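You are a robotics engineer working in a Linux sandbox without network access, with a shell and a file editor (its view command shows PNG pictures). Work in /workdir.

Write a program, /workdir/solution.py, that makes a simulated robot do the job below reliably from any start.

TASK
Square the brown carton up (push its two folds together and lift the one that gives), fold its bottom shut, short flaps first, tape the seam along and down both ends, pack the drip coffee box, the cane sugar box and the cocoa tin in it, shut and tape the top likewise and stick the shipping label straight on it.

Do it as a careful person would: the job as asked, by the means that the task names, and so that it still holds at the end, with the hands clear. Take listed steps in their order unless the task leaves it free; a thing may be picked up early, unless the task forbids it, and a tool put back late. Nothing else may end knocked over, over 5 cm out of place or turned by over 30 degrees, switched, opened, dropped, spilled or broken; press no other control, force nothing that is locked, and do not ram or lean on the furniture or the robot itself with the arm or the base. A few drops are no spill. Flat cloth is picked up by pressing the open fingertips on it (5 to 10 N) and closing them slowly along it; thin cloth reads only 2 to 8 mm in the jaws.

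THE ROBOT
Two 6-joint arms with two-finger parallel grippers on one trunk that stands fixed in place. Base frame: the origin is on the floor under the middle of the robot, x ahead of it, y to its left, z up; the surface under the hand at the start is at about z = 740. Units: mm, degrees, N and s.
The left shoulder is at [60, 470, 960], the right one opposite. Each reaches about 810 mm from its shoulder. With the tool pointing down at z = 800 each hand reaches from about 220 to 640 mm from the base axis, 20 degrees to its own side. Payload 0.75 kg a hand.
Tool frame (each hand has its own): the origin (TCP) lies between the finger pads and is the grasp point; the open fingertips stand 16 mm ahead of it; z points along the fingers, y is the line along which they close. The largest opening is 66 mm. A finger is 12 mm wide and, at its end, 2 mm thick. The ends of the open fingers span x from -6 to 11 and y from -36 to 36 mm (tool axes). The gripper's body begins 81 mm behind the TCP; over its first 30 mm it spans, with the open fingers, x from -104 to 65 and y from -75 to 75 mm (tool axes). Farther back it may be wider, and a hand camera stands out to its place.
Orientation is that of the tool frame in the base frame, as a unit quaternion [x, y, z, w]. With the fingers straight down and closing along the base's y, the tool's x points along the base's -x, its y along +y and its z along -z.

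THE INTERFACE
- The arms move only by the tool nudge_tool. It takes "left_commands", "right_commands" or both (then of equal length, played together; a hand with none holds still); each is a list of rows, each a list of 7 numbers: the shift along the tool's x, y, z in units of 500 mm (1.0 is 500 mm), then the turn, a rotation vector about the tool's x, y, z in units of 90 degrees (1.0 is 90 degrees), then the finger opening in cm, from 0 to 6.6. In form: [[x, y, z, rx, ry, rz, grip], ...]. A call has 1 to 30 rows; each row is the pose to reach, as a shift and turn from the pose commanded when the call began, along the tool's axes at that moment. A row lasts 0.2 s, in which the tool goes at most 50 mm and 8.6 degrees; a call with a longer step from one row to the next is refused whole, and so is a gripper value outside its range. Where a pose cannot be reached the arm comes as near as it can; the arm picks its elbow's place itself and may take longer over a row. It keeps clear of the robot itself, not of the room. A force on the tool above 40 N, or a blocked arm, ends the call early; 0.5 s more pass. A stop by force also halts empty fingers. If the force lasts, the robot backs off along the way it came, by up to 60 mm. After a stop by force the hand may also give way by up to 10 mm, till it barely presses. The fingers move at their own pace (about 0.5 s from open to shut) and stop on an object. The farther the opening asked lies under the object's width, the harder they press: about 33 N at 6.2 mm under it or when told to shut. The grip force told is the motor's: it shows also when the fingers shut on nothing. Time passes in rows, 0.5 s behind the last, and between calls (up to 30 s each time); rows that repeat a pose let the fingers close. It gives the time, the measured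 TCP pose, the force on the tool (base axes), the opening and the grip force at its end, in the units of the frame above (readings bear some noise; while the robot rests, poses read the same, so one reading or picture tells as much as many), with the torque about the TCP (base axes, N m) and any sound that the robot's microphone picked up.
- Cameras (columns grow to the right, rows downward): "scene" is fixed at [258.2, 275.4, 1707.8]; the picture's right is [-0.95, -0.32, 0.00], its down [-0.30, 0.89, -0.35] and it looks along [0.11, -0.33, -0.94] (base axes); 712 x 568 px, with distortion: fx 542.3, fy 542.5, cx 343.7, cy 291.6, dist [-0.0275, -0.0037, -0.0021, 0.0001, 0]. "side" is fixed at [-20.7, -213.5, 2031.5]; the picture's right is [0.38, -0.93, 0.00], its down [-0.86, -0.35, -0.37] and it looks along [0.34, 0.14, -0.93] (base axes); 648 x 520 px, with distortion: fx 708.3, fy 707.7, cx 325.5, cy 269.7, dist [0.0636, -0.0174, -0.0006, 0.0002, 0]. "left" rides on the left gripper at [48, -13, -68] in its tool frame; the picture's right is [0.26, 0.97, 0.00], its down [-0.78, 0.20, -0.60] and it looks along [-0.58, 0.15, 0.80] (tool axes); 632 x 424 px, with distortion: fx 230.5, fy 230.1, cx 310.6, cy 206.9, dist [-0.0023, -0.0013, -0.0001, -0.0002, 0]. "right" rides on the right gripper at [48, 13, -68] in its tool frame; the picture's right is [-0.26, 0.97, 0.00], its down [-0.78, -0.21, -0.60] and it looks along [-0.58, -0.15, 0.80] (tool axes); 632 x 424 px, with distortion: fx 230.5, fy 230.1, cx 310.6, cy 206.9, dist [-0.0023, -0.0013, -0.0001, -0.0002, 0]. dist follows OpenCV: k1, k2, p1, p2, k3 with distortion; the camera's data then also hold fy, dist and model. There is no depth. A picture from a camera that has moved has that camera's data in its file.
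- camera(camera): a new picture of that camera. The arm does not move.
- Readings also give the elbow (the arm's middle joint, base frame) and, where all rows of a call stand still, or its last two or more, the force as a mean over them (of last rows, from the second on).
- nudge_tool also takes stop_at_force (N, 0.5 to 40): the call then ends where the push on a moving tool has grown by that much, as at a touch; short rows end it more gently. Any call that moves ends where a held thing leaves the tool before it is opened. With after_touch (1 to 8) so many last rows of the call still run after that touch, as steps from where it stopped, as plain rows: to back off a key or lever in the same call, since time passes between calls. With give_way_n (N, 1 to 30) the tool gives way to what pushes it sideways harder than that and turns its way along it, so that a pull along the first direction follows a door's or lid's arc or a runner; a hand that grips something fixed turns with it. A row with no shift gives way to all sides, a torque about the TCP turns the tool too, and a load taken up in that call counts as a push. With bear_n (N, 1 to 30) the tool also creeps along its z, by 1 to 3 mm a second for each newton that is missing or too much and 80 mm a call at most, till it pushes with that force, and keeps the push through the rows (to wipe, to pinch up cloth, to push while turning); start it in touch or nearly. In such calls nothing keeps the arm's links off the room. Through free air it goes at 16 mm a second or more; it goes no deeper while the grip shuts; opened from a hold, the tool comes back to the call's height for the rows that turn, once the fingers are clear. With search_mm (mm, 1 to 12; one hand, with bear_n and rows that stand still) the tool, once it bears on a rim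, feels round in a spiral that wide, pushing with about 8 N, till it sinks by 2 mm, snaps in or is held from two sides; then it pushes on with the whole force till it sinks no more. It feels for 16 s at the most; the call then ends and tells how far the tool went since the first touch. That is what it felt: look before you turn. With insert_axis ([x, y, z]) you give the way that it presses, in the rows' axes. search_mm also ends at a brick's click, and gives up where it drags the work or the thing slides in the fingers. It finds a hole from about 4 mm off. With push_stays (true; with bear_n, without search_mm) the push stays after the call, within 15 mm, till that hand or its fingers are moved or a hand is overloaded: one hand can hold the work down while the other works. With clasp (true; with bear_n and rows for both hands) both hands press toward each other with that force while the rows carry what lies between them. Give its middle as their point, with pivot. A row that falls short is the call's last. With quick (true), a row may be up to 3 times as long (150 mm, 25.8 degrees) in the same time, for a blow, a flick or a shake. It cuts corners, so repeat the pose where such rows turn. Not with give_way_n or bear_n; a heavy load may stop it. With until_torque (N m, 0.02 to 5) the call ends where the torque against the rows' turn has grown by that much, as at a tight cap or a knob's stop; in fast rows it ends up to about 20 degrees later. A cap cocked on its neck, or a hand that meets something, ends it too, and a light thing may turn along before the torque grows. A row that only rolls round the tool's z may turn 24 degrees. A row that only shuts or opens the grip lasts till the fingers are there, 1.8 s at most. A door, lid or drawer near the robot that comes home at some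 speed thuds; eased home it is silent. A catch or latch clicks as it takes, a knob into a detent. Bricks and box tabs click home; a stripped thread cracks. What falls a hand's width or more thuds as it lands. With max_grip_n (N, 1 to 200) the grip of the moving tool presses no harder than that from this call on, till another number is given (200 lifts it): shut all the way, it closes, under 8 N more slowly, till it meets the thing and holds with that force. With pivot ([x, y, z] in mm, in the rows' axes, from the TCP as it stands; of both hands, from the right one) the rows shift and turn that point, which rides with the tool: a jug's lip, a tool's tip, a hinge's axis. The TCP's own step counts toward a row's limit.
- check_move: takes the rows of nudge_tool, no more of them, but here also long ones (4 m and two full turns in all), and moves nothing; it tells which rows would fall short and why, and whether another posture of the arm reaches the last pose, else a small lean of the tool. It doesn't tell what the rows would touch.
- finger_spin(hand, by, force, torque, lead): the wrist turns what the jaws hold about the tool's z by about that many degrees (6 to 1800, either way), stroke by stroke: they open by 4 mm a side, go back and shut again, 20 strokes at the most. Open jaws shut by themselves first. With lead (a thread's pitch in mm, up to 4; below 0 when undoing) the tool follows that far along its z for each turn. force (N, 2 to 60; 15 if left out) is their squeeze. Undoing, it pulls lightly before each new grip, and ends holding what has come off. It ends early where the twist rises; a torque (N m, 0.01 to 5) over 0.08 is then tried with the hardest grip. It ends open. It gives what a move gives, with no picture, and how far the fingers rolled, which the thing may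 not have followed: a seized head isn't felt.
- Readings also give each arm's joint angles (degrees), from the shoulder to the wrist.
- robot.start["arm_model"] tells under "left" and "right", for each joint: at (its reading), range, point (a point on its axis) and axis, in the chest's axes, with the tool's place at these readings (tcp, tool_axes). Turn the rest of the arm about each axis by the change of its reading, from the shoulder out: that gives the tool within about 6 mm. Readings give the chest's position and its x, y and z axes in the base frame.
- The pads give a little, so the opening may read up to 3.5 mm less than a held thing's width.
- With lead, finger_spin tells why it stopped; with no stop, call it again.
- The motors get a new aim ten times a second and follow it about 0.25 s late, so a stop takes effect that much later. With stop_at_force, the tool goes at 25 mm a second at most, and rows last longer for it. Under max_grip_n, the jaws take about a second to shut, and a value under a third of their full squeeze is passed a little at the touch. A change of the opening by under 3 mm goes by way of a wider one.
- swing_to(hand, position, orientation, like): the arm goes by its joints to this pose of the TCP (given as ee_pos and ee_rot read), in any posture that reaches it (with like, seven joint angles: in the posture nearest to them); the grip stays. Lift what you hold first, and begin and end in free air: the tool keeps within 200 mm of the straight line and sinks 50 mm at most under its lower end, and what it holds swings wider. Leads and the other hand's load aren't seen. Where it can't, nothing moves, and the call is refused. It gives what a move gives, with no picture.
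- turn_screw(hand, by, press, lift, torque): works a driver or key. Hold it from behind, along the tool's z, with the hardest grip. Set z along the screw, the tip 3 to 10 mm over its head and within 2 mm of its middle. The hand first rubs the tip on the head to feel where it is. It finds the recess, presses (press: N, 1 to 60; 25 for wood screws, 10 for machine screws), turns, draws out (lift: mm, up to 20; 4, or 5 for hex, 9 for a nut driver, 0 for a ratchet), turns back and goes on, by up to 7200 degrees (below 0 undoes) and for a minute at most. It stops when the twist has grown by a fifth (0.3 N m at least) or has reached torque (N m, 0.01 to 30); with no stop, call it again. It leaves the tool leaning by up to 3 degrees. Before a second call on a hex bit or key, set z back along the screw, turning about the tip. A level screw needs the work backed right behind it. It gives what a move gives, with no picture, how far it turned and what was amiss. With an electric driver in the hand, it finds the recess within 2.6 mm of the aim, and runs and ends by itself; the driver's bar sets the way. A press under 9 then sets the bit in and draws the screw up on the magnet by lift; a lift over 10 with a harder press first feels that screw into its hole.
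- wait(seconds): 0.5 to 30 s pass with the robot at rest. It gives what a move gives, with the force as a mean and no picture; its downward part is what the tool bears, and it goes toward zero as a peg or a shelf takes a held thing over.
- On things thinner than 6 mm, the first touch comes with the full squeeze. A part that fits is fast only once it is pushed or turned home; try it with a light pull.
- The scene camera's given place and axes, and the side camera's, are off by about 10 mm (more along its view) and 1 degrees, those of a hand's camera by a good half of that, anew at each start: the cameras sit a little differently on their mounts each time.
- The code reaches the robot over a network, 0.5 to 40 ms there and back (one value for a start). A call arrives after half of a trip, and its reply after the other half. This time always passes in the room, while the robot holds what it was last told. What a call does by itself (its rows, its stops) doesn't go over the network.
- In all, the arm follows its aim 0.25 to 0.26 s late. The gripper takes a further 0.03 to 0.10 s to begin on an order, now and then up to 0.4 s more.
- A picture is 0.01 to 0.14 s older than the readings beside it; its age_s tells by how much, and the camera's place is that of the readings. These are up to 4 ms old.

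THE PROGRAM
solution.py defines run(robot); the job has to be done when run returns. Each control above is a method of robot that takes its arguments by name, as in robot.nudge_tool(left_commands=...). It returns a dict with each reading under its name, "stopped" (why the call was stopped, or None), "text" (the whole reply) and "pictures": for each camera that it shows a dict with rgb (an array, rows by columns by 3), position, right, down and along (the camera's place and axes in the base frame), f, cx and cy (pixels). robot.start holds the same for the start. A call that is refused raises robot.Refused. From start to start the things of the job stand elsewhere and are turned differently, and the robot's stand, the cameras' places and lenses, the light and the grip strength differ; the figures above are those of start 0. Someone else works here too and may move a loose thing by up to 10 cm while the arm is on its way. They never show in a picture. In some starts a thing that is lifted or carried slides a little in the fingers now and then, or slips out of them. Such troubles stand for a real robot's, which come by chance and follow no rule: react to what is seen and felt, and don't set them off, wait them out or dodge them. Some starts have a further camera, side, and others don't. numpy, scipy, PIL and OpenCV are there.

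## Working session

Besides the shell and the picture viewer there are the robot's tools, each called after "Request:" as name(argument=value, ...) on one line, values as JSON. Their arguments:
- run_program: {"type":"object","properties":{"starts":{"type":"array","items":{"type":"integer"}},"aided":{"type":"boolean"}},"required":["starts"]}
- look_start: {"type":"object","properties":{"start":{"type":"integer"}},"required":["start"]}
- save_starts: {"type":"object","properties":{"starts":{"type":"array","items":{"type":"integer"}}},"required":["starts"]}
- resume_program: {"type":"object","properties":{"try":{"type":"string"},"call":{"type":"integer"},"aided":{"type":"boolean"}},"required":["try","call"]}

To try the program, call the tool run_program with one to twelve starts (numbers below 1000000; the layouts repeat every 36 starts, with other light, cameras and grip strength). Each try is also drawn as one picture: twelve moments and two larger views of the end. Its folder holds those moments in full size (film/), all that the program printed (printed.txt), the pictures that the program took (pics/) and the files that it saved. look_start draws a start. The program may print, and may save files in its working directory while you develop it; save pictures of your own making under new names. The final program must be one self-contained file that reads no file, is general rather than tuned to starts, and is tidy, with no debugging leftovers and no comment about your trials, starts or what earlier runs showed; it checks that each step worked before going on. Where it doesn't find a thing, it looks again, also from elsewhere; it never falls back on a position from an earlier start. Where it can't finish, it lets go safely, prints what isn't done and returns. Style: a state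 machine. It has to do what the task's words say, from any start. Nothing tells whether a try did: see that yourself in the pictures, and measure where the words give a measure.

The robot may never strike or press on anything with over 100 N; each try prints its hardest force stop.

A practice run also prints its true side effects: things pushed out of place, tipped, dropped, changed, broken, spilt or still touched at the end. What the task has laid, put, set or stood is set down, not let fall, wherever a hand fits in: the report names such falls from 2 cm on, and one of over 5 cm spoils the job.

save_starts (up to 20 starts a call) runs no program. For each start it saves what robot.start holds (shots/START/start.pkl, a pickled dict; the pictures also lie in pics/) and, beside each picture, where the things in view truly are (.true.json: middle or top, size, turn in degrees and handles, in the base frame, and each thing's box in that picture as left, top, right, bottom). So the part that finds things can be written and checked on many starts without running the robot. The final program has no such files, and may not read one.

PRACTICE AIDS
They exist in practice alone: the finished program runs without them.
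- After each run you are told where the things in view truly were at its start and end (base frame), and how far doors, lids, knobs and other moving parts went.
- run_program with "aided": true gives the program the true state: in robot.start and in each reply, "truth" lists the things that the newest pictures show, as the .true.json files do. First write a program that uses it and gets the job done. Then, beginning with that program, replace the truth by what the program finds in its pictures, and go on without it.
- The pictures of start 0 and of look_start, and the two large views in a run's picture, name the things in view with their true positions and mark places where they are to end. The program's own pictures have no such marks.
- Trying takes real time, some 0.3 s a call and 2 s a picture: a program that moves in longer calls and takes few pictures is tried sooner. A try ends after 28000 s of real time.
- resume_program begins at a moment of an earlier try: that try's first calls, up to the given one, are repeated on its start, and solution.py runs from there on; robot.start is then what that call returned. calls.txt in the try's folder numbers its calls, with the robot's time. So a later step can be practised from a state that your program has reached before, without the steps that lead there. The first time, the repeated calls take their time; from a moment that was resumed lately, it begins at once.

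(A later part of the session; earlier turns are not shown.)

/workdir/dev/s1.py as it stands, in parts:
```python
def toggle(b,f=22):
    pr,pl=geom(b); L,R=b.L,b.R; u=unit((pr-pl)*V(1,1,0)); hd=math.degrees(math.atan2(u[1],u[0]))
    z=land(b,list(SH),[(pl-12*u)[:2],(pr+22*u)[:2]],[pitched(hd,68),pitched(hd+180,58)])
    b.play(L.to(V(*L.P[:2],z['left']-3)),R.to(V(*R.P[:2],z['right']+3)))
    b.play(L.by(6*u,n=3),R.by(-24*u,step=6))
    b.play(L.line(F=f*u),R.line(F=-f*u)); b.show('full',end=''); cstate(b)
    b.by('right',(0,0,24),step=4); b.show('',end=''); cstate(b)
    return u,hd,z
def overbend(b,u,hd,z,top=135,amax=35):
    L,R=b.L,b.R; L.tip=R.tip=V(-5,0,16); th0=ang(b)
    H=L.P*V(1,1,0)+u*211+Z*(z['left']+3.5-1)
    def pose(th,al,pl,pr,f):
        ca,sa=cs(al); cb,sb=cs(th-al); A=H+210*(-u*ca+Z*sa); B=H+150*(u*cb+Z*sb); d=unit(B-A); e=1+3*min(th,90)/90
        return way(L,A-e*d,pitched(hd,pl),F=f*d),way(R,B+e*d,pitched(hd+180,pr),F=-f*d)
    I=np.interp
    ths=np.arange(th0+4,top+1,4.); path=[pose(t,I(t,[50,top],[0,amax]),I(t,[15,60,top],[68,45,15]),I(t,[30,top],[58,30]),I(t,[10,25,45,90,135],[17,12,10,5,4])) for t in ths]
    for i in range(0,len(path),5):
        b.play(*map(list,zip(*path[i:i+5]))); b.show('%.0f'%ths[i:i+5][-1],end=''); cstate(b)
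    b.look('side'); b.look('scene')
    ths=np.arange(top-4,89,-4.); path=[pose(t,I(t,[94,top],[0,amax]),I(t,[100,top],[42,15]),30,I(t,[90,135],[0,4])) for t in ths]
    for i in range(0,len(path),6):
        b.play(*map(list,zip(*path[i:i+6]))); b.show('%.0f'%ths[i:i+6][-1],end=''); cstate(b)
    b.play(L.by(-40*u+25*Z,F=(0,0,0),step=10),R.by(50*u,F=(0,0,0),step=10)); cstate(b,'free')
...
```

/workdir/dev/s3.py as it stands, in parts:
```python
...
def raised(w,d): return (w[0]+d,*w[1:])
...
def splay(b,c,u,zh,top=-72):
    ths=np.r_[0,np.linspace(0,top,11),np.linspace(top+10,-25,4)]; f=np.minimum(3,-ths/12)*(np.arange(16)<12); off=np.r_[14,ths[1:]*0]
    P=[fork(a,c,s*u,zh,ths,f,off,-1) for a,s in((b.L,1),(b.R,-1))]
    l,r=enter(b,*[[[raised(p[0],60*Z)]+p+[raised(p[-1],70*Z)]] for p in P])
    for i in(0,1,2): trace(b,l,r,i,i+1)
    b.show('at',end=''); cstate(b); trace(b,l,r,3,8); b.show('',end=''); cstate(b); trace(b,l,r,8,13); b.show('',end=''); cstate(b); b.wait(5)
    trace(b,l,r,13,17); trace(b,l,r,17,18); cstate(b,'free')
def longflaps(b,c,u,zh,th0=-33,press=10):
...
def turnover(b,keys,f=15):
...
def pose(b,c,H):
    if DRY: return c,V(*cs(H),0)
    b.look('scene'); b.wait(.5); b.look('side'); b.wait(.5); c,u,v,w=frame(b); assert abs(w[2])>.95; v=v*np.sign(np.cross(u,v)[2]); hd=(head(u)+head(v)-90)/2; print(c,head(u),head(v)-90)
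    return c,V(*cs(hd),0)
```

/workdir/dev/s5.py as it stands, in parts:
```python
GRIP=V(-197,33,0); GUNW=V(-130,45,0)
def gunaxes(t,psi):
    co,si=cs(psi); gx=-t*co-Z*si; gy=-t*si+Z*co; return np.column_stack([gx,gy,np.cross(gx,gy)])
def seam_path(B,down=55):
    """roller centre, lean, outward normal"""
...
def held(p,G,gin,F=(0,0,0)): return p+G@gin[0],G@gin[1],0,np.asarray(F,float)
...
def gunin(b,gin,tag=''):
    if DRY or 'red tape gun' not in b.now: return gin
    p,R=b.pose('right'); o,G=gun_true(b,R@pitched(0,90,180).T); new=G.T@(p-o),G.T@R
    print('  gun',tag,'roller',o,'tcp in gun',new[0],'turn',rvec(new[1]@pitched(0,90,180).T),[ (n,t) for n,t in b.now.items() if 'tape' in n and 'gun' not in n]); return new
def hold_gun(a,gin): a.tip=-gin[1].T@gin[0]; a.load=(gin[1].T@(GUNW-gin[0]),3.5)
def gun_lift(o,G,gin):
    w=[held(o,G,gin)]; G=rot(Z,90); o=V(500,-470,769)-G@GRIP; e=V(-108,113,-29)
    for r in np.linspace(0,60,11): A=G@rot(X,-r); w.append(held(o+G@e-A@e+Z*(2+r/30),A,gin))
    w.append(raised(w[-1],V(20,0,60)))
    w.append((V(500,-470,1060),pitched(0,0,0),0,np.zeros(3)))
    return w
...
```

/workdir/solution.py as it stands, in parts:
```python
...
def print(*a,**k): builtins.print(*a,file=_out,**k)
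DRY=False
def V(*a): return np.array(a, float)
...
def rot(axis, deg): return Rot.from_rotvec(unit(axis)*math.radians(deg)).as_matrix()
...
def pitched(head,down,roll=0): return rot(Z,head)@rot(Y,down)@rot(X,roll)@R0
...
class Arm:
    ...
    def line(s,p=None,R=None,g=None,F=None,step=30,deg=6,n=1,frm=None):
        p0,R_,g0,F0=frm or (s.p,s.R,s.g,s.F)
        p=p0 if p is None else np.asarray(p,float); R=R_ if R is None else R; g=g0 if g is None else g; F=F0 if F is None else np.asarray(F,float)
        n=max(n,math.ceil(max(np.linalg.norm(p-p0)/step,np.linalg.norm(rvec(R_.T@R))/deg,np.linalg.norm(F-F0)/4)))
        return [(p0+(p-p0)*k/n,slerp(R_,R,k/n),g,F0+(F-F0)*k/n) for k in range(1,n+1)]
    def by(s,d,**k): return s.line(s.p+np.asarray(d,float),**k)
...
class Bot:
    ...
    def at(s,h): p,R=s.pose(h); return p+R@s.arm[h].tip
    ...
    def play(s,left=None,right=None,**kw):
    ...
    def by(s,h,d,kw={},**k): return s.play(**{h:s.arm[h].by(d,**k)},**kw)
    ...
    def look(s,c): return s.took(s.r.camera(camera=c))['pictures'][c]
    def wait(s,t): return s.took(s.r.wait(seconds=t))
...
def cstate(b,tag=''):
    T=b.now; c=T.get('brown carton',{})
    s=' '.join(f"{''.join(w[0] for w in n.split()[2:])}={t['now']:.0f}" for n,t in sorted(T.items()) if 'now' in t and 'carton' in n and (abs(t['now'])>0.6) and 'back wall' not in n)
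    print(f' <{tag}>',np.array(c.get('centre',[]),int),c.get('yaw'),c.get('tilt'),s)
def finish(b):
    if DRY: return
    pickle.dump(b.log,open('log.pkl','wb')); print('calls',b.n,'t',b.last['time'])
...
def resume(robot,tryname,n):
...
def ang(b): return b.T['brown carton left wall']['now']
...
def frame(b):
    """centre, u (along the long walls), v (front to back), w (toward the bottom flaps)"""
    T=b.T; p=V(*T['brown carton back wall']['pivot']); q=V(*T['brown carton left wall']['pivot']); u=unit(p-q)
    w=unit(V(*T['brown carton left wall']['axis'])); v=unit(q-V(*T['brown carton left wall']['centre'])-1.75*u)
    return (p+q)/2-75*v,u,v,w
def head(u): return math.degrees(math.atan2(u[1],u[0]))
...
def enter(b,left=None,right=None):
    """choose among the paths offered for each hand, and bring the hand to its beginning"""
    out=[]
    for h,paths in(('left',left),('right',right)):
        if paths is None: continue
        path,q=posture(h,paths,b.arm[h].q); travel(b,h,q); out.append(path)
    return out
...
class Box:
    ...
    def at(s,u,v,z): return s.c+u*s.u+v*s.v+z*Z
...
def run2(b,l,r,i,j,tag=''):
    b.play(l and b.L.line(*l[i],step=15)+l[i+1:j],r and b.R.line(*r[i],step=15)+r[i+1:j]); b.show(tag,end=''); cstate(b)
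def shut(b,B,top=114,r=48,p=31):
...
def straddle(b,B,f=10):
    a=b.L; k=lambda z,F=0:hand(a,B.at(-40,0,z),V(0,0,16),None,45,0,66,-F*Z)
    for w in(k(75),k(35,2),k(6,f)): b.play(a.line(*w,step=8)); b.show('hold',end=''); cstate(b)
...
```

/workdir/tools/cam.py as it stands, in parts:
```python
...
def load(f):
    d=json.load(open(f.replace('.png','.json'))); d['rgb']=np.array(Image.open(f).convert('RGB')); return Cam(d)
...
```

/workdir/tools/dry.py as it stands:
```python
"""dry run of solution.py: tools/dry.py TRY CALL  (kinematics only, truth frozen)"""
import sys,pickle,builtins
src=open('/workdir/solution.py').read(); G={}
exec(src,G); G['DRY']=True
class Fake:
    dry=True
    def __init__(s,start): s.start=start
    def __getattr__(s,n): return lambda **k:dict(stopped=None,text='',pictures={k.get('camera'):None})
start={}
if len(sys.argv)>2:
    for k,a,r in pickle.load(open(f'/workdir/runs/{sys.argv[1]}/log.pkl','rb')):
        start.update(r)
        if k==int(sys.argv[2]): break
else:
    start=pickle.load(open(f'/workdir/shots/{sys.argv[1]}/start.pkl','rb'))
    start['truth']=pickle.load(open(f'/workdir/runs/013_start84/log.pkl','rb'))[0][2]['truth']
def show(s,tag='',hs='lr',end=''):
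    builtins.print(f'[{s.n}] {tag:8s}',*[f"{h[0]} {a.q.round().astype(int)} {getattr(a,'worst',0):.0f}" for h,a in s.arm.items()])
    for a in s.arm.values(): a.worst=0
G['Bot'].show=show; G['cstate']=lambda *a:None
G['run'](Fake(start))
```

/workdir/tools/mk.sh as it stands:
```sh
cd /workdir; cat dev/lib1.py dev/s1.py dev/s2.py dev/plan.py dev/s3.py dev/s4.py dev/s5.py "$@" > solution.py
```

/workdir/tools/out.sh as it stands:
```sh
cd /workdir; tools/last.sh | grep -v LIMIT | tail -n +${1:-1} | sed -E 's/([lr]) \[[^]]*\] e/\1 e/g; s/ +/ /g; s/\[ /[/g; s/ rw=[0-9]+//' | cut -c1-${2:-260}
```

View /workdir/view/a.png

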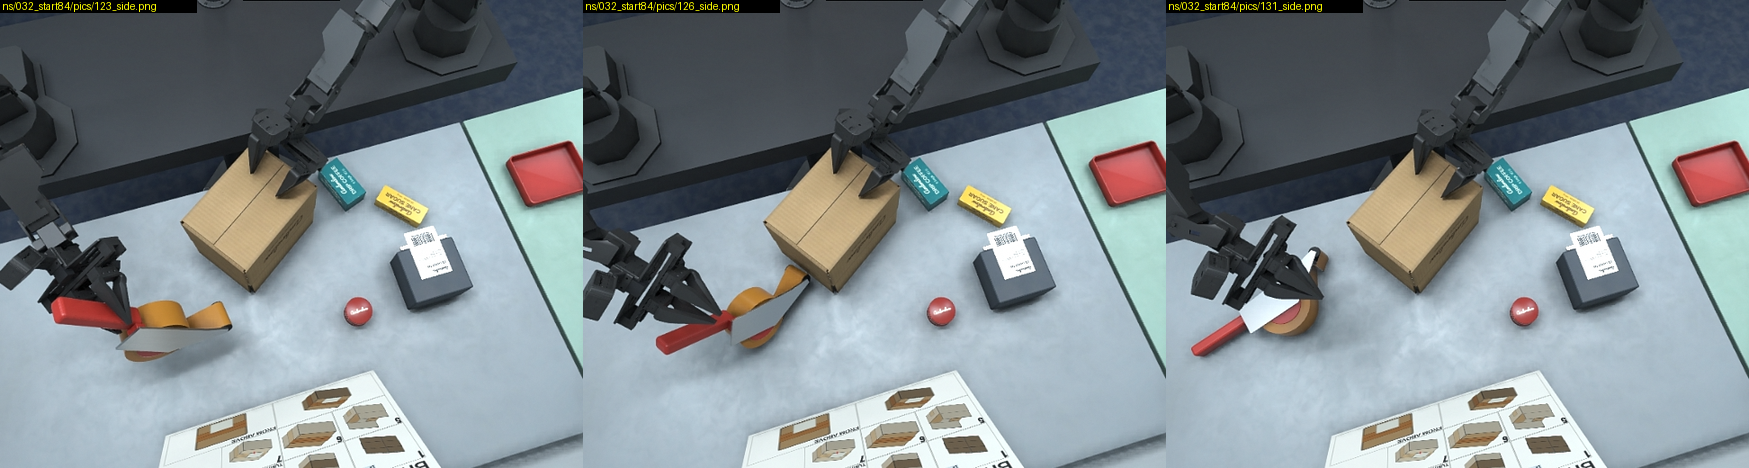

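```bash
cd /workdir; python3 - <<'E'
exec(open('solution.py').read())
for run_ in('030_start84','031_start84','032_start84'):
  L=pickle.load(open(f'/workdir/runs/{run_}/log.pkl','rb')); last={}
  for k,a,r in L:
    last.update(r)
    t=r.get('truth') or []; t=t['things'] if isinstance(t,dict) else t
    g=[x for x in t if 'gun' in x['name']]
    if g and k>=(84 if run_[:3]=='030' else 95) and 'right_ee_pos' in r and k<112:
        g=g[0]; p=V(*last['right_ee_pos']); R=Rot.from_quat(last['right_ee_rot']).as_matrix()
        c=R.T@(V(*g['centre'])-p); h=R.T@(V(*g['handles'][0])-p); d=c-h
        print(run_,k,r['time'],'c',c,'h',h,'pivot %.1f'%math.degrees(math.atan2(d[2],d[0])),'inplane %.1f'%math.degrees(math.asin(d[1]/np.linalg.norm(d))),r['right_finger_gap'],'toolz',R[:,2]*10)
a=[cv2.resize(cv2.imread(f)[y:y+150,x:x+260],None,fx=3.3,fy=3.3,interpolation=cv2.INTER_CUBIC) for f,x,y in(('runs/032_start84/pics/123_side.png',20,270),('runs/032_start84/pics/126_side.png',20,260))]
cv2.imwrite('view/a.png',np.hstack(a))
E
```

```text
030_start84 84 141.3 c [ 55.4 -18.8  -4.4] h [-38.   -1.5  -5.1] pivot 0.4 inplane -10.5 44.0 toolz [  0.1   0.  -10. ]
030_start84 85 143.0 c [ 55.4 -17.7  -4.9] h [-38.    0.8  -5.4] pivot 0.3 inplane -11.2 22.8 toolz [  0.1  -0.  -10. ]
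030_start84 86 146.4 c [ 56.2 -12.6  -5.8] h [-37.8  -3.6  -5.5] pivot -0.2 inplane -5.5 21.8 toolz [  0.  -0. -10.]
030_start84 87 149.2 c [ 49.8 -15.4   5.8] h [-44.3  -5.1  -6.8] pivot 7.6 inplane -6.2 21.8 toolz [ 8.6  0.1 -5.2]
030_start84 88 150.8 c [ 50.5 -15.8   8.1] h [-42.6  -5.7  -8. ] pivot 9.8 inplane -6.1 21.8 toolz [ 8.7  0.1 -5. ]
030_start84 89 154.6 c [ 63.3 -22.4   6. ] h [-29.7 -11.4  -5.8] pivot 7.2 inplane -6.7 21.8 toolz [10. -0.  0.]
030_start84 91 155.7 c [ 64.  -22.3   5.6] h [-30.1 -11.6  -5.8] pivot 6.9 inplane -6.5 21.8 toolz [10.   0.   0.1]
030_start84 92 157.7 c [ 56.9 -24.8   6.3] h [-35.9 -14.5  -7.6] pivot 8.6 inplane -6.2 21.8 toolz [ 9.1  4.  -0.9]
030_start84 94 158.8 c [ 56.9 -24.9   5.9] h [-36.2 -15.   -7.2] pivot 8.0 inplane -6.0 21.8 toolz [ 9.1  4.  -0.9]
031_start84 96 160.6 c [ 58.5 -25.2  19.7] h [-28.4 -14.3 -16.1] pivot 22.4 inplane -6.6 21.7 toolz [ 9.1  4.  -1. ]
031_start84 97 167.1 c [ 58.2 -25.2  19.6] h [-28.5 -13.8 -17. ] pivot 22.9 inplane -6.9 21.7 toolz [ 9.1  4.  -1. ]
031_start84 99 168.2 c [ 58.3 -25.2  19.5] h [-28.6 -14.1 -16.1] pivot 22.3 inplane -6.7 21.7 toolz [ 9.1  4.  -1. ]
031_start84 100 171.2 c [ 51.3 -25.4  12.9] h [-34.1 -11.7 -26.5] pivot 24.8 inplane -8.3 21.7 toolz [-0.4  9.9 -1.7]
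031_start84 102 172.3 c [ 51.6 -24.9  13.7] h [-33.7 -11.2 -26. ] pivot 25.0 inplane -8.3 21.7 toolz [-0.5  9.8 -1.7]
031_start84 103 174.0 c [ 51.9 -25.9  13.1] h [-33.5 -12.6 -25.9] pivot 24.5 inplane -8.1 21.7 toolz [-0.5  9.8 -1.7]
031_start84 104 175.4 c [ 51.8 -25.8  13.4] h [-33.5 -12.3 -26.3] pivot 25.0 inplane -8.2 21.7 toolz [-0.5  9.8 -1.7]
031_start84 106 177.4 c [ 51.8 -26.1  13.2] h [-33.5 -12.7 -26.5] pivot 24.9 inplane -8.1 21.7 toolz [-0.5  9.8 -1.7]
031_start84 107 178.6 c [ 51.3 -24.7  12.8] h [-34.3 -11.2 -26.7] pivot 24.8 inplane -8.2 21.7 toolz [-0.6  9.8 -1.6]
031_start84 111 179.8 c [ 51.7 -24.9  12.7] h [-34.  -11.4 -26.7] pivot 24.7 inplane -8.1 21.7 toolz [-0.6  9.8 -1.6]
032_start84 96 160.6 c [ 58.5 -25.2  19.7] h [-28.4 -14.3 -16.1] pivot 22.4 inplane -6.6 21.7 toolz [ 9.1  4.  -1. ]
```

View /workdir/view/a.png

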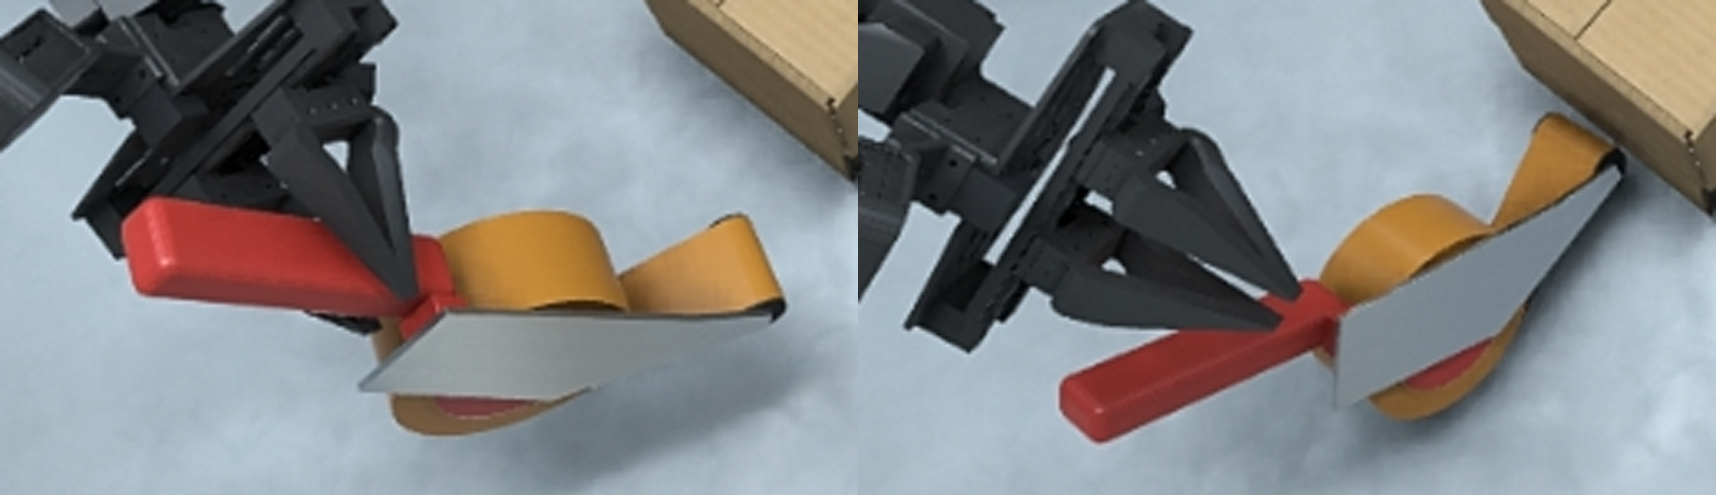

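```bash
cd /workdir; python3 - <<'E'
s=open('dev/s1.py').read()
s=s.replace("    b.look('side'); b.look('scene')\n","    b.wait(5)\n")
open('dev/s1.py','w').write(s)
s=open('dev/s3.py').read()
s=s.replace("b.look('scene'); b.wait(.5); b.look('side'); b.wait(.5); c,u","b.look('scene'); b.wait(.5); side(b); b.wait(.5); c,u")
s+='''
def side(b):
    if 'side' in b.r.start.get('pictures',{}) or getattr(b,'has_side',False): b.look('side')
    else: b.look('scene')
'''
open('dev/s3.py','w').write(s)
s=open('dev/s5.py').read()
a=s.index('def gun_lift')
s=s[:a]+'''def gun_lift(o,G,gin,roll=72):
    w=[held(o,G,gin)]; G=rot(Z,90); o=V(545,-470,o[2])-G@GRIP; e=V(-108,113,-29)
    for r in np.linspace(0,roll,11): A=G@rot(X,-r); w.append(held(o+G@e-A@e+Z*(2+r/30),A,gin))
    w.append(raised(w[-1],V(10,0,60)))
    w.append((V(520,-470,1060),pitched(0,0,0),0,np.zeros(3)))
    return w
def gshow(b,tag):
    if DRY: return
    b.look('right'); b.wait(.5); g=b.now.get('red tape gun')
    if not g: print('  no gun'); return
    p,R=b.pose('right'); c=R.T@(V(*g['centre'])-p); h=R.T@(V(*g['handles'][0])-p); d=c-h
    print('  ',tag,'h',h,'pivot %.1f'%math.degrees(math.atan2(d[2],d[0])),'inplane %.1f'%math.degrees(math.asin(d[1]/np.linalg.norm(d))),b.last['right_finger_gap'],b.last['right_gripper_force'])
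def pick_gun(b):
    g=b.T['red tape gun']; G=rot(Z,g['yaw']); o=V(*g['centre'])+G@V(141.5,-50.5,0); a=b.R; a.tip=V(0,0,16)
    gin=(GRIP+V(0,0,-10),pitched(0,90,180)); w=gun_lift(o,G,gin); op=lambda k,d:(k[0]+d*Z,k[1],44,k[3])
    r,=enter(b,right=[[op(w[0],130),op(w[0],40),op(w[0],10)]+w])
    for i in range(3): b.play(right=a.line(*r[i],step=15))
    b.play(right=a.line(*op(w[0],-18),step=7)); z=b.at('right')[2]; print('table at',z)
    w=gun_lift(o+Z*(0 if DRY else z-740),G,gin); r=r[:3]+w
    b.play(right=a.line(*op(w[0],0),n=3))
    b.play(right=a.line(g=0,n=5)); gshow(b,'gripped'); b.play(right=a.line(*r[4],step=15)); gshow(b,'slid'); run2(b,None,r,5,15,'rolled'); hold_gun(a,gin); gshow(b,'rolled')
    for i in(15,16): run2(b,None,r,i,i+1,'lift'); gshow(b,'lift')
    gin=gunin(b,gin); hold_gun(a,gin); return gin
'''
open('dev/s5.py','w').write(s)
E
cat > dev/e14.py <<'E'
def run(robot):
    b=Bot(robot)
    try:
        u,hd,z=toggle(b)
        if ang(b)<6: return
        overbend(b,u,hd,z,135,40); side(b); b.wait(1); cstate(b)
        c,u,vv,w=frame(b); hd=head(u); print(c,u,vv,w)
        c2=V(385,-60,866.5); H=-58
        turnover(b,[(c+10*Z,hd,0,30),(c+105*Z,hd,0,10),((c+c2)/2*V(1,1,0)+920*Z,(hd+H)/2,-45,0),(c2+45*Z,H,-90,0),(c2-1*Z,H,-90,0)])
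        c,u=pose(b,c2,H); b.things=[(c,head(u),(108,78),993)]
        shut(b,Box(c,u,913)); c,u=pose(b,c2,H); straddle(b,Box(c,u,913)); c,u=pose(b,c2,H)
        assert DRY or min(b.T[f'brown carton {s} bottom flap']['now'] for s in('front','back'))>80
        B=Box(c,u,912); b.things=[(B.c,head(u),(108,78),925)]
        gin=pick_gun(b); S=seam_path(B); a=b.R
        p,psi,n=S[0]; b.play(right=a.line(*held(p+n*40,gunaxes(-B.u,psi),gin))); gshow(b,'before'); gin=gunin(b,gin,'before'); hold_gun(a,gin)
        W=[held(p,gunaxes(-B.u,psi),gin,-n*(2+3*n[2])) for p,psi,n in S]
        b.play(right=a.line(*W[0][:3],step=8)); b.show('at wall',end=''); cstate(b); b.play(right=a.line(*W[0],n=4)); b.wait(1.5); b.show('press',end=''); cstate(b); gshow(b,'press'); gunin(b,gin)
        if not DRY and b.last['right_finger_gap']<5: return
        for i,j in((1,6),(6,10),(10,16)):
            run2(b,None,W,i,j,'tape'); b.look('left'); side(b); b.wait(.5); gunin(b,gin)
    finally: finish(b)
E
tools/mk.sh dev/e14.py; cat > dev/t.py <<'E'
def run(robot):
    b=resume(robot,'030_start84',75); pick_gun(b)
E
cp solution.py /tmp/keep.py; tools/mk.sh dev/t.py; python3 tools/dry.py 030_start84 75 | tail; cp /tmp/keep.py solution.py; diff <(sed -n '/def run(robot)/,$p' runs/021_start84/solution.py) /dev/null | head -30
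```

```text
table at 725.0
[85] rolled   l [ 60  20 100   0  15   0] 530 r [  0  31 146   0 -69  90] 538
[86] lift     l [ 60  20 100   0  15   0] 0 r [  0  15 146   0 -54  90] 232
[87] lift     l [ 60  20 100   0  15   0] 0 r [  0  -4 137   0 -43   0] 279
1,12d0
< def run(robot):
<     b=resume(robot,'013_start84',20)
<     try:
<         c,u,v,w=frame(b); hd=head(u); b.things=[(c,hd,(125,127),895)]
<         b.play(b.L.by(-30*u+60*Z),b.R.by(30*u+60*Z))
<         c2=V(390,-55,866.5); H=-56
<         turnover(b,[(c+10*Z,hd,0,30),(c+105*Z,hd,0,10),((c+c2)/2*V(1,1,0)+915*Z,(hd+H)/2,-45,0),(c2+50*Z,H,-90,5),(c2-Z,H,-90,10)])
<         c,u=pose(b,c2,H); b.things=[(c,head(u),(108,78),993)]
<         shortflaps(b,c,u,913); b.look('side')
<         c,u=pose(b,c2,H)
<         longflaps(b,c,u,917); b.look('side'); b.look('scene'); b.wait(.5); print(b.L.q,b.R.q)
<     finally: finish(b)
```

```bash
cd /workdir; python3 - <<'E'
s=open('dev/e14.py').read()
s=s.replace("c2=V(385,-60,866.5); H=-58\n","c2=V(390,-55,866.5); H=-56; b.things=[(c,hd,(125,127),895)]; b.play(b.L.by(-30*u+60*Z),b.R.by(30*u+60*Z))\n").replace("+920*Z","+915*Z").replace("(c2+45*Z,H,-90,0),(c2-1*Z,H,-90,0)","(c2+50*Z,H,-90,5),(c2-Z,H,-90,10)")
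open('dev/e14.py','w').write(s)
E
tools/mk.sh dev/e14.py; python3 -c "
import ast;ast.parse(open('/workdir/solution.py').read())"
```

```text
(no output)
```

Request:
run_program(starts=[12,48,120], aided=true)

```text
start 12: the program ran to its end; ended at 187 s after 122 calls; force stops 1, the hardest at 42 N; side effects: mo carton back bottom is still touched; mo carton front bottom is still touched; mo gun is still touched; picture: runs/033_start12/film.png
truly, at the start (base frame, mm): brown carton middle [433.0, -47.0, 742.0], turned -90.0 degrees; drip coffee box middle [317.0, 152.0, 761.0], turned -160.0 degrees; brown carton inside top [388.0, -47.0, 818.0], turned -90.0 degrees; cane sugar box middle [403.0, 263.0, 755.0], turned -139.0 degrees; cocoa tin middle [599.0, 94.0, 760.0], turned 92.0 degrees; shipping label middle [531.0, 258.0, 815.0], turned -90.0 degrees; label feeder middle [564.0, 258.0, 777.0], turned -90.0 degrees; brown carton back bottom flap middle [344.0, -197.0, 751.0], turned to 0.0 degrees (shut 90.0, open 0.0); brown carton front bottom flap middle [344.0, -47.0, 742.0], turned to 0.0 degrees (shut 90.0, open 0.0); brown carton left bottom flap middle [348.0, -17.0, 748.0], turned to 0.0 degrees (shut 90.0, open 0.0); brown carton back wall middle [433.0, -197.0, 751.0], turned to 178.0 degrees (shut 90.0, open 0.0); brown carton left wall middle [433.0, -17.0, 748.0], turned to 2.0 degrees (shut 90.0, open 0.0); brown carton left top flap middle [518.0, -17.0, 748.0], turned to 0.0 degrees (shut 90.0, open 0.0); brown carton back top flap middle [522.0, -197.0, 751.0], turned to 0.0 degrees (shut 90.0, open 0.0); brown carton front top flap middle [522.0, -47.0, 742.0], turned to 0.0 degrees (shut 90.0, open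 0.0); scrap tray middle [423.0, 605.0, 754.0], turned -90.0 degrees
truly, at the end (base frame, mm): brown carton middle [307.0, -108.0, 866.0], turned -54.0 degrees; drip coffee box middle [317.0, 152.0, 761.0], turned -160.0 degrees; brown carton inside top [368.0, -63.0, 911.0], turned -54.0 degrees; cane sugar box middle [403.0, 263.0, 755.0], turned -139.0 degrees; cocoa tin middle [599.0, 94.0, 760.0], turned 92.0 degrees; shipping label middle [531.0, 258.0, 815.0], turned -90.0 degrees; brown carton left bottom flap middle [328.0, -7.0, 913.0], turned to 90.0 degrees (shut 90.0, open 0.0); brown carton front bottom flap middle [337.0, -85.0, 917.0], turned to 90.3 degrees (shut 90.0, open 0.0); brown carton back bottom flap middle [400.0, -39.0, 918.0], turned to 89.3 degrees (shut 90.0, open 0.0); red tape gun middle [463.0, -193.0, 1028.0], turned -58.0 degrees; brown carton left wall middle [305.0, 24.0, 866.0], turned to 90.0 degrees (shut 90.0, open 0.0); brown carton back wall middle [430.0, -17.0, 866.0], turned to 90.0 degrees (shut 90.0, open 0.0); brown carton right bottom flap middle [409.0, -118.0, 913.0], turned to 90.0 degrees (shut 90.0, open 0.0); brown carton right wall middle [432.0, -148.0, 866.0], turned to 90.0 degrees (shut 90.0, open 0.0); brown carton back top flap middle [431.0, -17.0, 778.0], turned to -0.6 degrees (shut 90.0, open 0.0); brown carton right top flap middle [432.0, -149.0, 782.0], turned to 0.0 degrees (shut 90.0, open 0.0)
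truly, parts that move: brown carton back bottom flap turns from 90 (shut) to 0 (open) degrees: 0 at the start, 0 to 90.3 on the way, 89.3 at the end; brown carton front bottom flap turns from 90 (shut) to 0 (open) degrees: 0 at the start, 0 to 90.3 on the way, 90.3 at the end; brown carton left bottom flap turns from 90 (shut) to 0 (open) degrees: 0 at the start, 0 to 127.8 on the way, 90 at the end; brown carton back wall turns from 90 (shut) to 0 (open) degrees: 178 at the start, 45 to 178 on the way, 90 at the end; brown carton left wall turns from 90 (shut) to 0 (open) degrees: 2 at the start, 2 to 135 on the way, 90 at the end; brown carton left top flap turns from 90 (shut) to 0 (open) degrees: 0 at the start, 0 to 0 on the way, -0 at the end; brown carton back top flap turns from 90 (shut) to 0 (open) degrees: 0 at the start, -2.4 to 0.9 on the way, -0.6 at the end; brown carton front top flap turns from 90 (shut) to 0 (open) degrees: 0 at the start, -2 to 3.6 on the way, 1.3 at the end

start 48: the program ran to its end; ended at 186 s after 122 calls; force stops 1, the hardest at 41 N; side effects: mo carton back bottom is still touched; mo carton front bottom is still touched; mo gun is still touched; picture: runs/033_start48/film.png
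truly, at the start (base frame, mm): brown carton middle [433.0, -47.0, 742.0], turned -90.0 degrees; drip coffee box middle [317.0, 152.0, 761.0], turned -160.0 degrees; brown carton inside top [388.0, -47.0, 818.0], turned -90.0 degrees; cane sugar box middle [403.0, 263.0, 755.0], turned -139.0 degrees; cocoa tin middle [599.0, 94.0, 760.0], turned 92.0 degrees; shipping label middle [531.0, 258.0, 815.0], turned -90.0 degrees; brown carton back bottom flap middle [344.0, -197.0, 751.0], turned to 0.0 degrees (shut 90.0, open 0.0); brown carton front bottom flap middle [344.0, -47.0, 742.0], turned to 0.0 degrees (shut 90.0, open 0.0); brown carton left bottom flap middle [348.0, -17.0, 748.0], turned to 0.0 degrees (shut 90.0, open 0.0); brown carton back wall middle [433.0, -197.0, 751.0], turned to 178.0 degrees (shut 90.0, open 0.0); brown carton right bottom flap middle [348.0, -227.0, 744.0], turned to -0.0 degrees (shut 90.0, open 0.0); brown carton left wall middle [433.0, -17.0, 748.0], turned to 2.0 degrees (shut 90.0, open 0.0); brown carton right wall middle [433.0, -227.0, 744.0], turned to 2.0 degrees (shut 90.0, open 0.0); label feeder middle [564.0, 258.0, 777.0], turned -90.0 degrees; brown carton back top flap middle [522.0, -197.0, 751.0], turned to 0.0 degrees (shut 90.0, open 0.0); brown carton left top flap middle [518.0, -17.0, 748.0], turned to 0.0 degrees (shut 90.0, open 0.0)
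truly, at the end (base frame, mm): brown carton middle [305.0, -105.0, 866.0], turned -53.0 degrees; drip coffee box middle [317.0, 152.0, 761.0], turned -160.0 degrees; brown carton inside top [366.0, -59.0, 911.0], turned -53.0 degrees; cane sugar box middle [403.0, 263.0, 755.0], turned -139.0 degrees; cocoa tin middle [599.0, 94.0, 760.0], turned 92.0 degrees; shipping label middle [531.0, 258.0, 815.0], turned -90.0 degrees; brown carton left bottom flap middle [325.0, -4.0, 913.0], turned to 90.0 degrees (shut 90.0, open 0.0); brown carton front bottom flap middle [335.0, -82.0, 917.0], turned to 90.3 degrees (shut 90.0, open 0.0); brown carton back bottom flap middle [397.0, -36.0, 917.0], turned to 89.7 degrees (shut 90.0, open 0.0); brown carton left wall middle [302.0, 26.0, 866.0], turned to 89.8 degrees (shut 90.0, open 0.0); red tape gun middle [464.0, -191.0, 1029.0], turned -56.0 degrees; brown carton back wall middle [428.0, -13.0, 866.0], turned to 90.2 degrees (shut 90.0, open 0.0); brown carton right bottom flap middle [408.0, -114.0, 913.0], turned to 90.0 degrees (shut 90.0, open 0.0); brown carton right wall middle [431.0, -144.0, 866.0], turned to 89.8 degrees (shut 90.0, open 0.0); brown carton front top flap middle [306.0, -105.0, 778.0], turned to 0.9 degrees (shut 90.0, open 0.0); brown carton back top flap middle [428.0, -13.0, 778.0], turned to 0.2 degrees (shut 90.0, open 0.0)
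truly, parts that move: brown carton back bottom flap turns from 90 (shut) to 0 (open) degrees: 0 at the start, 0 to 90.3 on the way, 89.7 at the end; brown carton front bottom flap turns from 90 (shut) to 0 (open) degrees: 0 at the start, 0 to 90.3 on the way, 90.3 at the end; brown carton left bottom flap turns from 90 (shut) to 0 (open) degrees: 0 at the start, 0 to 127.8 on the way, 90 at the end; brown carton back wall turns from 90 (shut) to 0 (open) degrees: 178 at the start, 45.2 to 178 on the way, 90.2 at the end; brown carton right bottom flap turns from 90 (shut) to 0 (open) degrees: -0 at the start, -0 to 102.7 on the way, 90 at the end; brown carton left wall turns from 90 (shut) to 0 (open) degrees: 2 at the start, 2 to 134.8 on the way, 89.8 at the end; brown carton right wall turns from 90 (shut) to 0 (open) degrees: 2 at the start, 2 to 134.8 on the way, 89.8 at the end; brown carton back top flap turns from 90 (shut) to 0 (open) degrees: 0 at the start, -3.1 to 1 on the way, 0.2 at the end

start 120: the program ran to its end; ended at 183 s after 122 calls; force stops 1, the hardest at 40 N; side effects: mo carton back bottom is still touched; mo carton front bottom is still touched; mo gun is still touched; picture: runs/033_start120/film.png
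truly, at the start (base frame, mm): brown carton middle [433.0, -47.0, 742.0], turned -90.0 degrees; drip coffee box middle [317.0, 152.0, 761.0], turned -160.0 degrees; brown carton inside top [388.0, -47.0, 818.0], turned -90.0 degrees; cane sugar box middle [403.0, 263.0, 755.0], turned -139.0 degrees; cocoa tin middle [599.0, 94.0, 760.0], turned 92.0 degrees; shipping label middle [531.0, 258.0, 815.0], turned -90.0 degrees; brown carton front bottom flap middle [344.0, -47.0, 742.0], turned to 0.0 degrees (shut 90.0, open 0.0); brown carton left bottom flap middle [348.0, -17.0, 748.0], turned to 0.0 degrees (shut 90.0, open 0.0); brown carton back bottom flap middle [344.0, -197.0, 751.0], turned to 0.0 degrees (shut 90.0, open 0.0); brown carton left wall middle [433.0, -17.0, 748.0], turned to 2.0 degrees (shut 90.0, open 0.0); brown carton back wall middle [433.0, -197.0, 751.0], turned to 178.0 degrees (shut 90.0, open 0.0); brown carton left top flap middle [518.0, -17.0, 748.0], turned to 0.0 degrees (shut 90.0, open 0.0); brown carton front top flap middle [522.0, -47.0, 742.0], turned to 0.0 degrees (shut 90.0, open 0.0); brown carton back top flap middle [522.0, -197.0, 751.0], turned to 0.0 degrees (shut 90.0, open 0.0); label feeder middle [564.0, 258.0, 777.0], turned -90.0 degrees
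truly, at the end (base frame, mm): brown carton middle [306.0, -109.0, 866.0], turned -53.0 degrees; drip coffee box middle [317.0, 152.0, 761.0], turned -160.0 degrees; brown carton inside top [367.0, -63.0, 911.0], turned -53.0 degrees; cane sugar box middle [403.0, 263.0, 755.0], turned -139.0 degrees; cocoa tin middle [599.0, 94.0, 760.0], turned 92.0 degrees; shipping label middle [531.0, 258.0, 815.0], turned -90.0 degrees; brown carton left bottom flap middle [326.0, -9.0, 913.0], turned to 90.0 degrees (shut 90.0, open 0.0); brown carton front bottom flap middle [337.0, -86.0, 917.0], turned to 90.3 degrees (shut 90.0, open 0.0); brown carton back bottom flap middle [399.0, -41.0, 917.0], turned to 89.4 degrees (shut 90.0, open 0.0); red tape gun middle [462.0, -194.0, 1031.0], turned -75.0 degrees; brown carton left wall middle [304.0, 22.0, 866.0], turned to 89.2 degrees (shut 90.0, open 0.0); brown carton back wall middle [430.0, -18.0, 866.0], turned to 90.8 degrees (shut 90.0, open 0.0); brown carton right bottom flap middle [410.0, -118.0, 913.0], turned to 90.0 degrees (shut 90.0, open 0.0); brown carton left top flap middle [304.0, 22.0, 781.0], turned to -0.0 degrees (shut 90.0, open 0.0); brown carton right wall middle [432.0, -149.0, 866.0], turned to 89.2 degrees (shut 90.0, open 0.0); brown carton front top flap middle [307.0, -108.0, 778.0], turned to 1.2 degrees (shut 90.0, open 0.0)
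truly, parts that move: brown carton front bottom flap turns from 90 (shut) to 0 (open) degrees: 0 at the start, 0 to 90.3 on the way, 90.3 at the end; brown carton left bottom flap turns from 90 (shut) to 0 (open) degrees: 0 at the start, 0 to 128.1 on the way, 90 at the end; brown carton back bottom flap turns from 90 (shut) to 0 (open) degrees: 0 at the start, 0 to 90.3 on the way, 89.4 at the end; brown carton left wall turns from 90 (shut) to 0 (open) degrees: 2 at the start, 2 to 135 on the way, 89.2 at the end; brown carton back wall turns from 90 (shut) to 0 (open) degrees: 178 at the start, 45 to 178 on the way, 90.8 at the end; brown carton left top flap turns from 90 (shut) to 0 (open) degrees: 0 at the start, 0 to 0 on the way, -0 at the end; brown carton front top flap turns from 90 (shut) to 0 (open) degrees: 0 at the start, -1.5 to 3.5 on the way, 1.2 at the end; brown carton back top flap turns from 90 (shut) to 0 (open) degrees: 0 at the start, -1.9 to 2.8 on the way, -0.6 at the end
```

```bash
cd /workdir; for d in $(ls -d runs/* | tail -3); do echo == $d; grep -E "free|hold|gun|table|STOP|SOUND|pivot|wall|press|tape|NO|calls" $d/out.txt | sed -E 's/([lr]) \[[^]]*\] e/\1 e/g; s/ +/ /g; s/\[ /[/g; s/ rw=[0-9]+//' | cut -c1-200; done
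```

```text
== runs/033_start12
 <free> [432 -58 742] -89.0 0 lw=89
 <free> [316 -106 866] -58.0 90 lw=90
STOP 54 stopped in row 3 (right hand): the held thing left the tool; the commanded pose is now the measured one
STOP 55 stopped in row 4 (right hand): the held thing left the tool; the commanded pose is now the measured one
[67] free l e[0.5 2.2 -7. ] F[0 0 -2] r e[0.4 -2.1 -2.9] F[0 0 -3] <> [304 -104 866] -54.0 90 bbf=52 btf=-1 fbf=52 lbf=87 lw=90 rbf=87
[73] hold l e[-0.9 0.9 -8.9] F[4 -6 0] r e[2.1 -2.1 -4.1] F[-4 -1 -2] <> [304 -104 866] -54.0 90 bbf=52 btf=-1 fbf=52 ftf=2 lbf=87 lw=90 rbf=87
[74] hold l e[-3.8 -0.7 -5. ] F[1 0 6] r e[2.3 -2.1 -4. ] F[-5 0 -1] <> [305 -103 866] -54.0 90 bbf=73 fbf=74 ftf=1 lbf=89 lw=90 rbf=89
[75] hold l e[-3.5 -3.7 11.2] F[-5 10 28] r e[2.4 -2. -3.9] F[-3 -1 -1] <> [306 -106 866] -54.0 90 bbf=88 fbf=90 ftf=1 lbf=90 lw=90 rbf=90
STOP 85 stopped in row 4 (right hand): the force on the tool passed its limit at 42 N (the readings are from after the
table at 740.5002558104445
 gripped h [-39.1 -0.1 -9.3] pivot 0.2 inplane -9.2 22.4 26.8
 slid h [-39.2 -3.7 -10.2] pivot 0.1 inplane -5.1 21.9 25.3
 rolled h [-47.1 -6.1 -9.3] pivot 5.2 inplane -5.9 21.9 24.9
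 lift h [-46.6 -7.1 -8.6] pivot 5.2 inplane -5.9 21.9 24.4
 lift h [-32.4 -12.6 -6.7] pivot 2.3 inplane -5.9 21.9 24.5
 gun roller [522.6 -430.7 856.9] tcp in gun [-201.9 23.2 -5.4] turn [0.1 -2.3 4.5] []
 before h [-41.3 -16.8 -11.3] pivot 4.2 inplane -6.0 21.9 24.7
 gun before roller [466.6 -193.8 865.1] tcp in gun [-192.3 19.7 -8.3] turn [0.2 -4.2 4.5] []
[106] at wall l e[-2.6 -5.9 10.9] F[-1 1 25] r e[1.3 -4.4 -5.9] F[4 1 -8] <> [307 -108 866] -54.0 90 bbf=89 fbf=90 ftf=1 lbf=90 lw=90 rbf=90
[108] press l e[-2.6 -5.9 10.9] F[-2 0 24] r e[-1.5 -4.3 -5.5] F[5 -1 -7] <> [307 -108 866] -54.0 90 bbf=89 fbf=90 ftf=1 lbf=90 lw=90 rbf=90
 press h [-40.3 -16.6 -10.8] pivot 3.5 inplane -6.3 21.8 24.9
 gun roller [435.3 -163.8 855.4] tcp in gun [-193.1 19.6 -8.3] turn [0.1 -3.5 4.1] []
[111] tape l e[-2.6 -5.9 10.9] F[-2 1 24] r e[-2. -1.4 -4.9] F[1 -2 -8] <> [307 -108 866] -54.0 90 bbf=89 fbf=90 ftf=1 lbf=90 lw=90 rbf=90
 gun roller [437. -162. 909.8] tcp in gun [-193.2 19.3 -8.2] turn [0.1 -3.8 3.5] []
[115] tape l e[-2.6 -5.9 10.9] F[-1 2 25] r e[2.7 -13.3 -17.7] F[6 0 -5] <> [307 -108 866] -54.0 90 bbf=89 fbf=90 lbf=90 lw=90 rbf=90
 gun roller [438. -162.3 907.5] tcp in gun [-193.6 19.8 -7.8] turn [0.1 -4.8 3.1] []
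 SOUND heard: rip
[119] tape l e[-2.6 -5.9 10.8] F[-2 2 25] r e[13.4 -25.6 -19.8] F[3 -7 -6] <> [307 -108 866] -54.0 90 bbf=89 fbf=90 lbf=90 lw=90 rbf=90
 gun roller [439.9 -160. 883.3] tcp in gun [-206.3 22.6 -8. ] turn [-0.7 -5.9 -13.9] []
calls 122 t 187.4
== runs/033_start120
 <free> [431 -56 742] -88.0 0 lw=89
 <free> [315 -109 866] -57.0 90 lw=89
STOP 55 stopped in row 3 (right hand): the held thing left the tool; the commanded pose is now the measured one
[67] free l e[-1.1 -1.7 -4. ] F[1 0 -2] r e[2. -1.1 -0.7] F[-1 1 -2] <> [303 -105 866] -53.0 90 bbf=52 btf=-1 fbf=52 lbf=88 lw=89 rbf=88
[73] hold l e[-0.7 0.6 -5.4] F[4 -6 0] r e[1.8 -2.3 -1.1] F[-4 -1 -2] <> [303 -105 866] -53.0 90 bbf=52 btf=-1 fbf=52 ftf=2 lbf=88 lw=89 rbf=88
[74] hold l e[-3. -0. -2.9] F[1 -1 6] r e[2. -2.3 -1. ] F[-4 -2 -1] <> [304 -105 866] -53.0 90 bbf=70 fbf=72 ftf=1 lbf=89 lw=89 rbf=89
[75] hold l e[-4.1 -2.7 10.9] F[-6 8 26] r e[2. -2.3 -1. ] F[-4 -1 0] <> [305 -106 866] -53.0 90 bbf=89 fbf=90 ftf=1 lbf=90 lw=89 rbf=90
STOP 85 stopped in row 4 (right hand): the force on the tool passed its limit at 40 N (the readings are from after the
table at 740.3000639529945
 gripped h [-39.2 -0.6 -8.4] pivot 0.1 inplane -9.1 22.7 28.1
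 slid h [-38.4 -3.9 -9.5] pivot 0.2 inplane -5.6 21.7 28.0
 rolled h [-47. -6. -8.2] pivot 5.0 inplane -6.3 21.7 28.1
 lift h [-46.2 -6.8 -8.4] pivot 4.7 inplane -5.6 21.7 28.0
 lift h [-32.3 -12.1 -5.6] pivot 1.6 inplane -5.9 21.7 27.6
 gun roller [519.1 -431.9 855.8] tcp in gun [-201.2 23.9 -4.8] turn [0.1 -1.6 4.5] []
 before h [-40.6 -16.2 -9.5] pivot 2.8 inplane -6.1 21.7 27.7
 gun before roller [462.2 -195.4 866.2] tcp in gun [-192.3 20.4 -7.5] turn [0.1 -2.8 4.4] []
[106] at wall l e[-2.5 -5.3 10.9] F[-4 6 27] r e[0.1 -5. -2.9] F[5 0 -6] <> [306 -109 866] -53.0 90 bbf=89 fbf=90 ftf=1 lbf=90 lw=89 rbf=90
[108] press l e[-2.5 -5.4 10.9] F[-4 7 28] r e[-0.1 -4.3 -3.3] F[4 -2 -6] <> [306 -109 866] -53.0 90 bbf=89 fbf=90 ftf=1 lbf=90 lw=89 rbf=90
 press h [-40. -16.4 -9.2] pivot 2.9 inplane -6.5 21.7 27.8
 gun roller [438.7 -162.5 857. ] tcp in gun [-193.5 19.7 -7.2] turn [0.1 -2.9 3.9] []
[111] tape l e[-2.5 -5.4 10.9] F[-4 6 27] r e[-0.2 -2. -4.5] F[2 -3 -9] <> [306 -109 866] -53.0 90 bbf=89 fbf=90 ftf=1 lbf=90 lw=89 rbf=90
 gun roller [438.3 -161.8 910.7] tcp in gun [-193.2 19.5 -7.5] turn [0.1 -2.6 3.9] []
[115] tape l e[-2.5 -5.4 10.9] F[-4 6 26] r e[2.7 -14.7 -18.3] F[8 -2 -5] <> [306 -109 866] -53.0 90 bbf=89 fbf=90 ftf=1 lbf=90 lw=89 rbf=90
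 gun roller [436.1 -164.5 907.5] tcp in gun [-193.5 19.9 -7.4] turn [0.1 -3.2 3.3] []
 SOUND heard: rip
[119] tape l e[-2.5 -5.4 10.8] F[-4 7 28] r e[15.1 -25.8 -18.2] F[4 -5 -7] <> [306 -109 866] -53.0 90 bbf=89 fbf=90 ftf=1 lbf=90 lw=89 rbf=90
 gun roller [436.8 -162.9 886.2] tcp in gun [-205.8 22.7 -7.1] turn [-0.4 -3.2 -13.9] []
calls 122 t 183.2
== runs/033_start48
 <free> [431 -55 742] -89.0 0 lw=89
 <free> [316 -107 866] -59.0 90 lw=90
STOP 55 stopped in row 3 (right hand): the held thing left the tool; the commanded pose is now the measured one
[67] free l e[0.9 1.7 -5.4] F[1 -1 -2] r e[1.3 -1.8 1.6] F[-1 1 -3] <> [302 -104 866] -53.0 90 bbf=52 btf=-1 fbf=52 lbf=87 lw=90 rbf=87
[73] hold l e[-0.5 1.2 -5.7] F[3 -4 0] r e[1.1 -2.3 0.2] F[-4 -1 -2] <> [302 -104 866] -53.0 90 bbf=52 btf=-1 fbf=52 ftf=2 lbf=87 lw=90 rbf=87
[74] hold l e[-1.7 -1.1 -1.2] F[1 -1 6] r e[1.1 -2.1 0.3] F[-3 -1 -1] <> [304 -103 866] -53.0 90 bbf=68 fbf=71 ftf=1 lbf=88 lw=90 rbf=88
[75] hold l e[-3.3 -3.8 10.9] F[-4 9 27] r e[1.2 -2.1 0.4] F[-4 -2 0] <> [304 -104 866] -53.0 90 bbf=89 fbf=90 ftf=1 lbf=90 lw=90 rbf=90
STOP 85 stopped in row 4 (right hand): the force on the tool passed its limit at 41 N (the readings are from after the
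table at 740.6
 gripped h [-36.6 -1.6 -10. ] pivot -0.1 inplane -7.0 21.4 33.4
 slid h [-36.9 -4.2 -10.7] pivot 0.1 inplane -5.1 21.4 33.5
 rolled h [-44.7 -6.2 -9.6] pivot 5.3 inplane -6.2 21.4 33.0
 lift h [-43.7 -6.8 -9. ] pivot 4.9 inplane -6.1 21.4 33.4
 lift h [-29.4 -12.5 -7.5] pivot 2.3 inplane -5.9 21.4 32.9
 gun roller [519.4 -431.9 853.8] tcp in gun [-203.9 23.3 -6.4] turn [0.1 -2.3 4.5] []
 before h [-39. -17.2 -11.3] pivot 3.3 inplane -5.7 21.4 32.5
 gun before roller [462.8 -191.1 865.5] tcp in gun [-194.6 19.2 -9. ] turn [0.1 -3.3 4.7] []
[106] at wall l e[-2.4 -5.1 10.5] F[-4 6 26] r e[0.5 -2.5 -4.7] F[5 0 -6] <> [305 -105 866] -53.0 90 bbf=90 fbf=90 ftf=1 lbf=90 lw=90 rbf=90
[108] press l e[-2.4 -5.1 10.5] F[-3 4 26] r e[-1.6 -2.5 -4.9] F[6 0 -6] <> [305 -105 866] -53.0 90 bbf=90 fbf=90 ftf=1 lbf=90 lw=90 rbf=90
 press h [-38.2 -16.1 -11. ] pivot 3.4 inplane -6.1 21.4 33.7
 gun roller [436.8 -156.2 856.7] tcp in gun [-195.2 20.1 -8.7] turn [0.1 -3.4 4.4] []
[111] tape l e[-2.4 -5.2 10.5] F[-4 5 26] r e[-2.1 -1. -4.4] F[2 -2 -8] <> [305 -105 866] -53.0 90 bbf=90 fbf=90 ftf=1 lbf=90 lw=90 rbf=90
 gun roller [438.5 -156.5 910.1] tcp in gun [-195.7 19.7 -8.8] turn [0.1 -3.7 3.4] []
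[115] tape l e[-2.4 -5.2 10.5] F[-3 6 26] r e[2. -13.4 -19. ] F[7 -1 -5] <> [305 -105 866] -53.0 90 bbf=90 fbf=90 ftf=1 lbf=90 lw=90 rbf=90
 gun roller [435.5 -159.2 907.2] tcp in gun [-195.7 19.5 -8.7] turn [0.1 -4. 3.6] []
 SOUND heard: rip
[119] tape l e[-2.4 -5.2 10.5] F[-4 6 27] r e[16. -28.7 -19.9] F[4 -6 -9] <> [305 -105 866] -53.0 90 bbf=90 fbf=90 ftf=1 lbf=90 lw=90 rbf=90
 gun roller [440.5 -153.8 885.3] tcp in gun [-207.3 22.3 -9.2] turn [-0.6 -5.9 -11.9] []
calls 122 t 185.8
```

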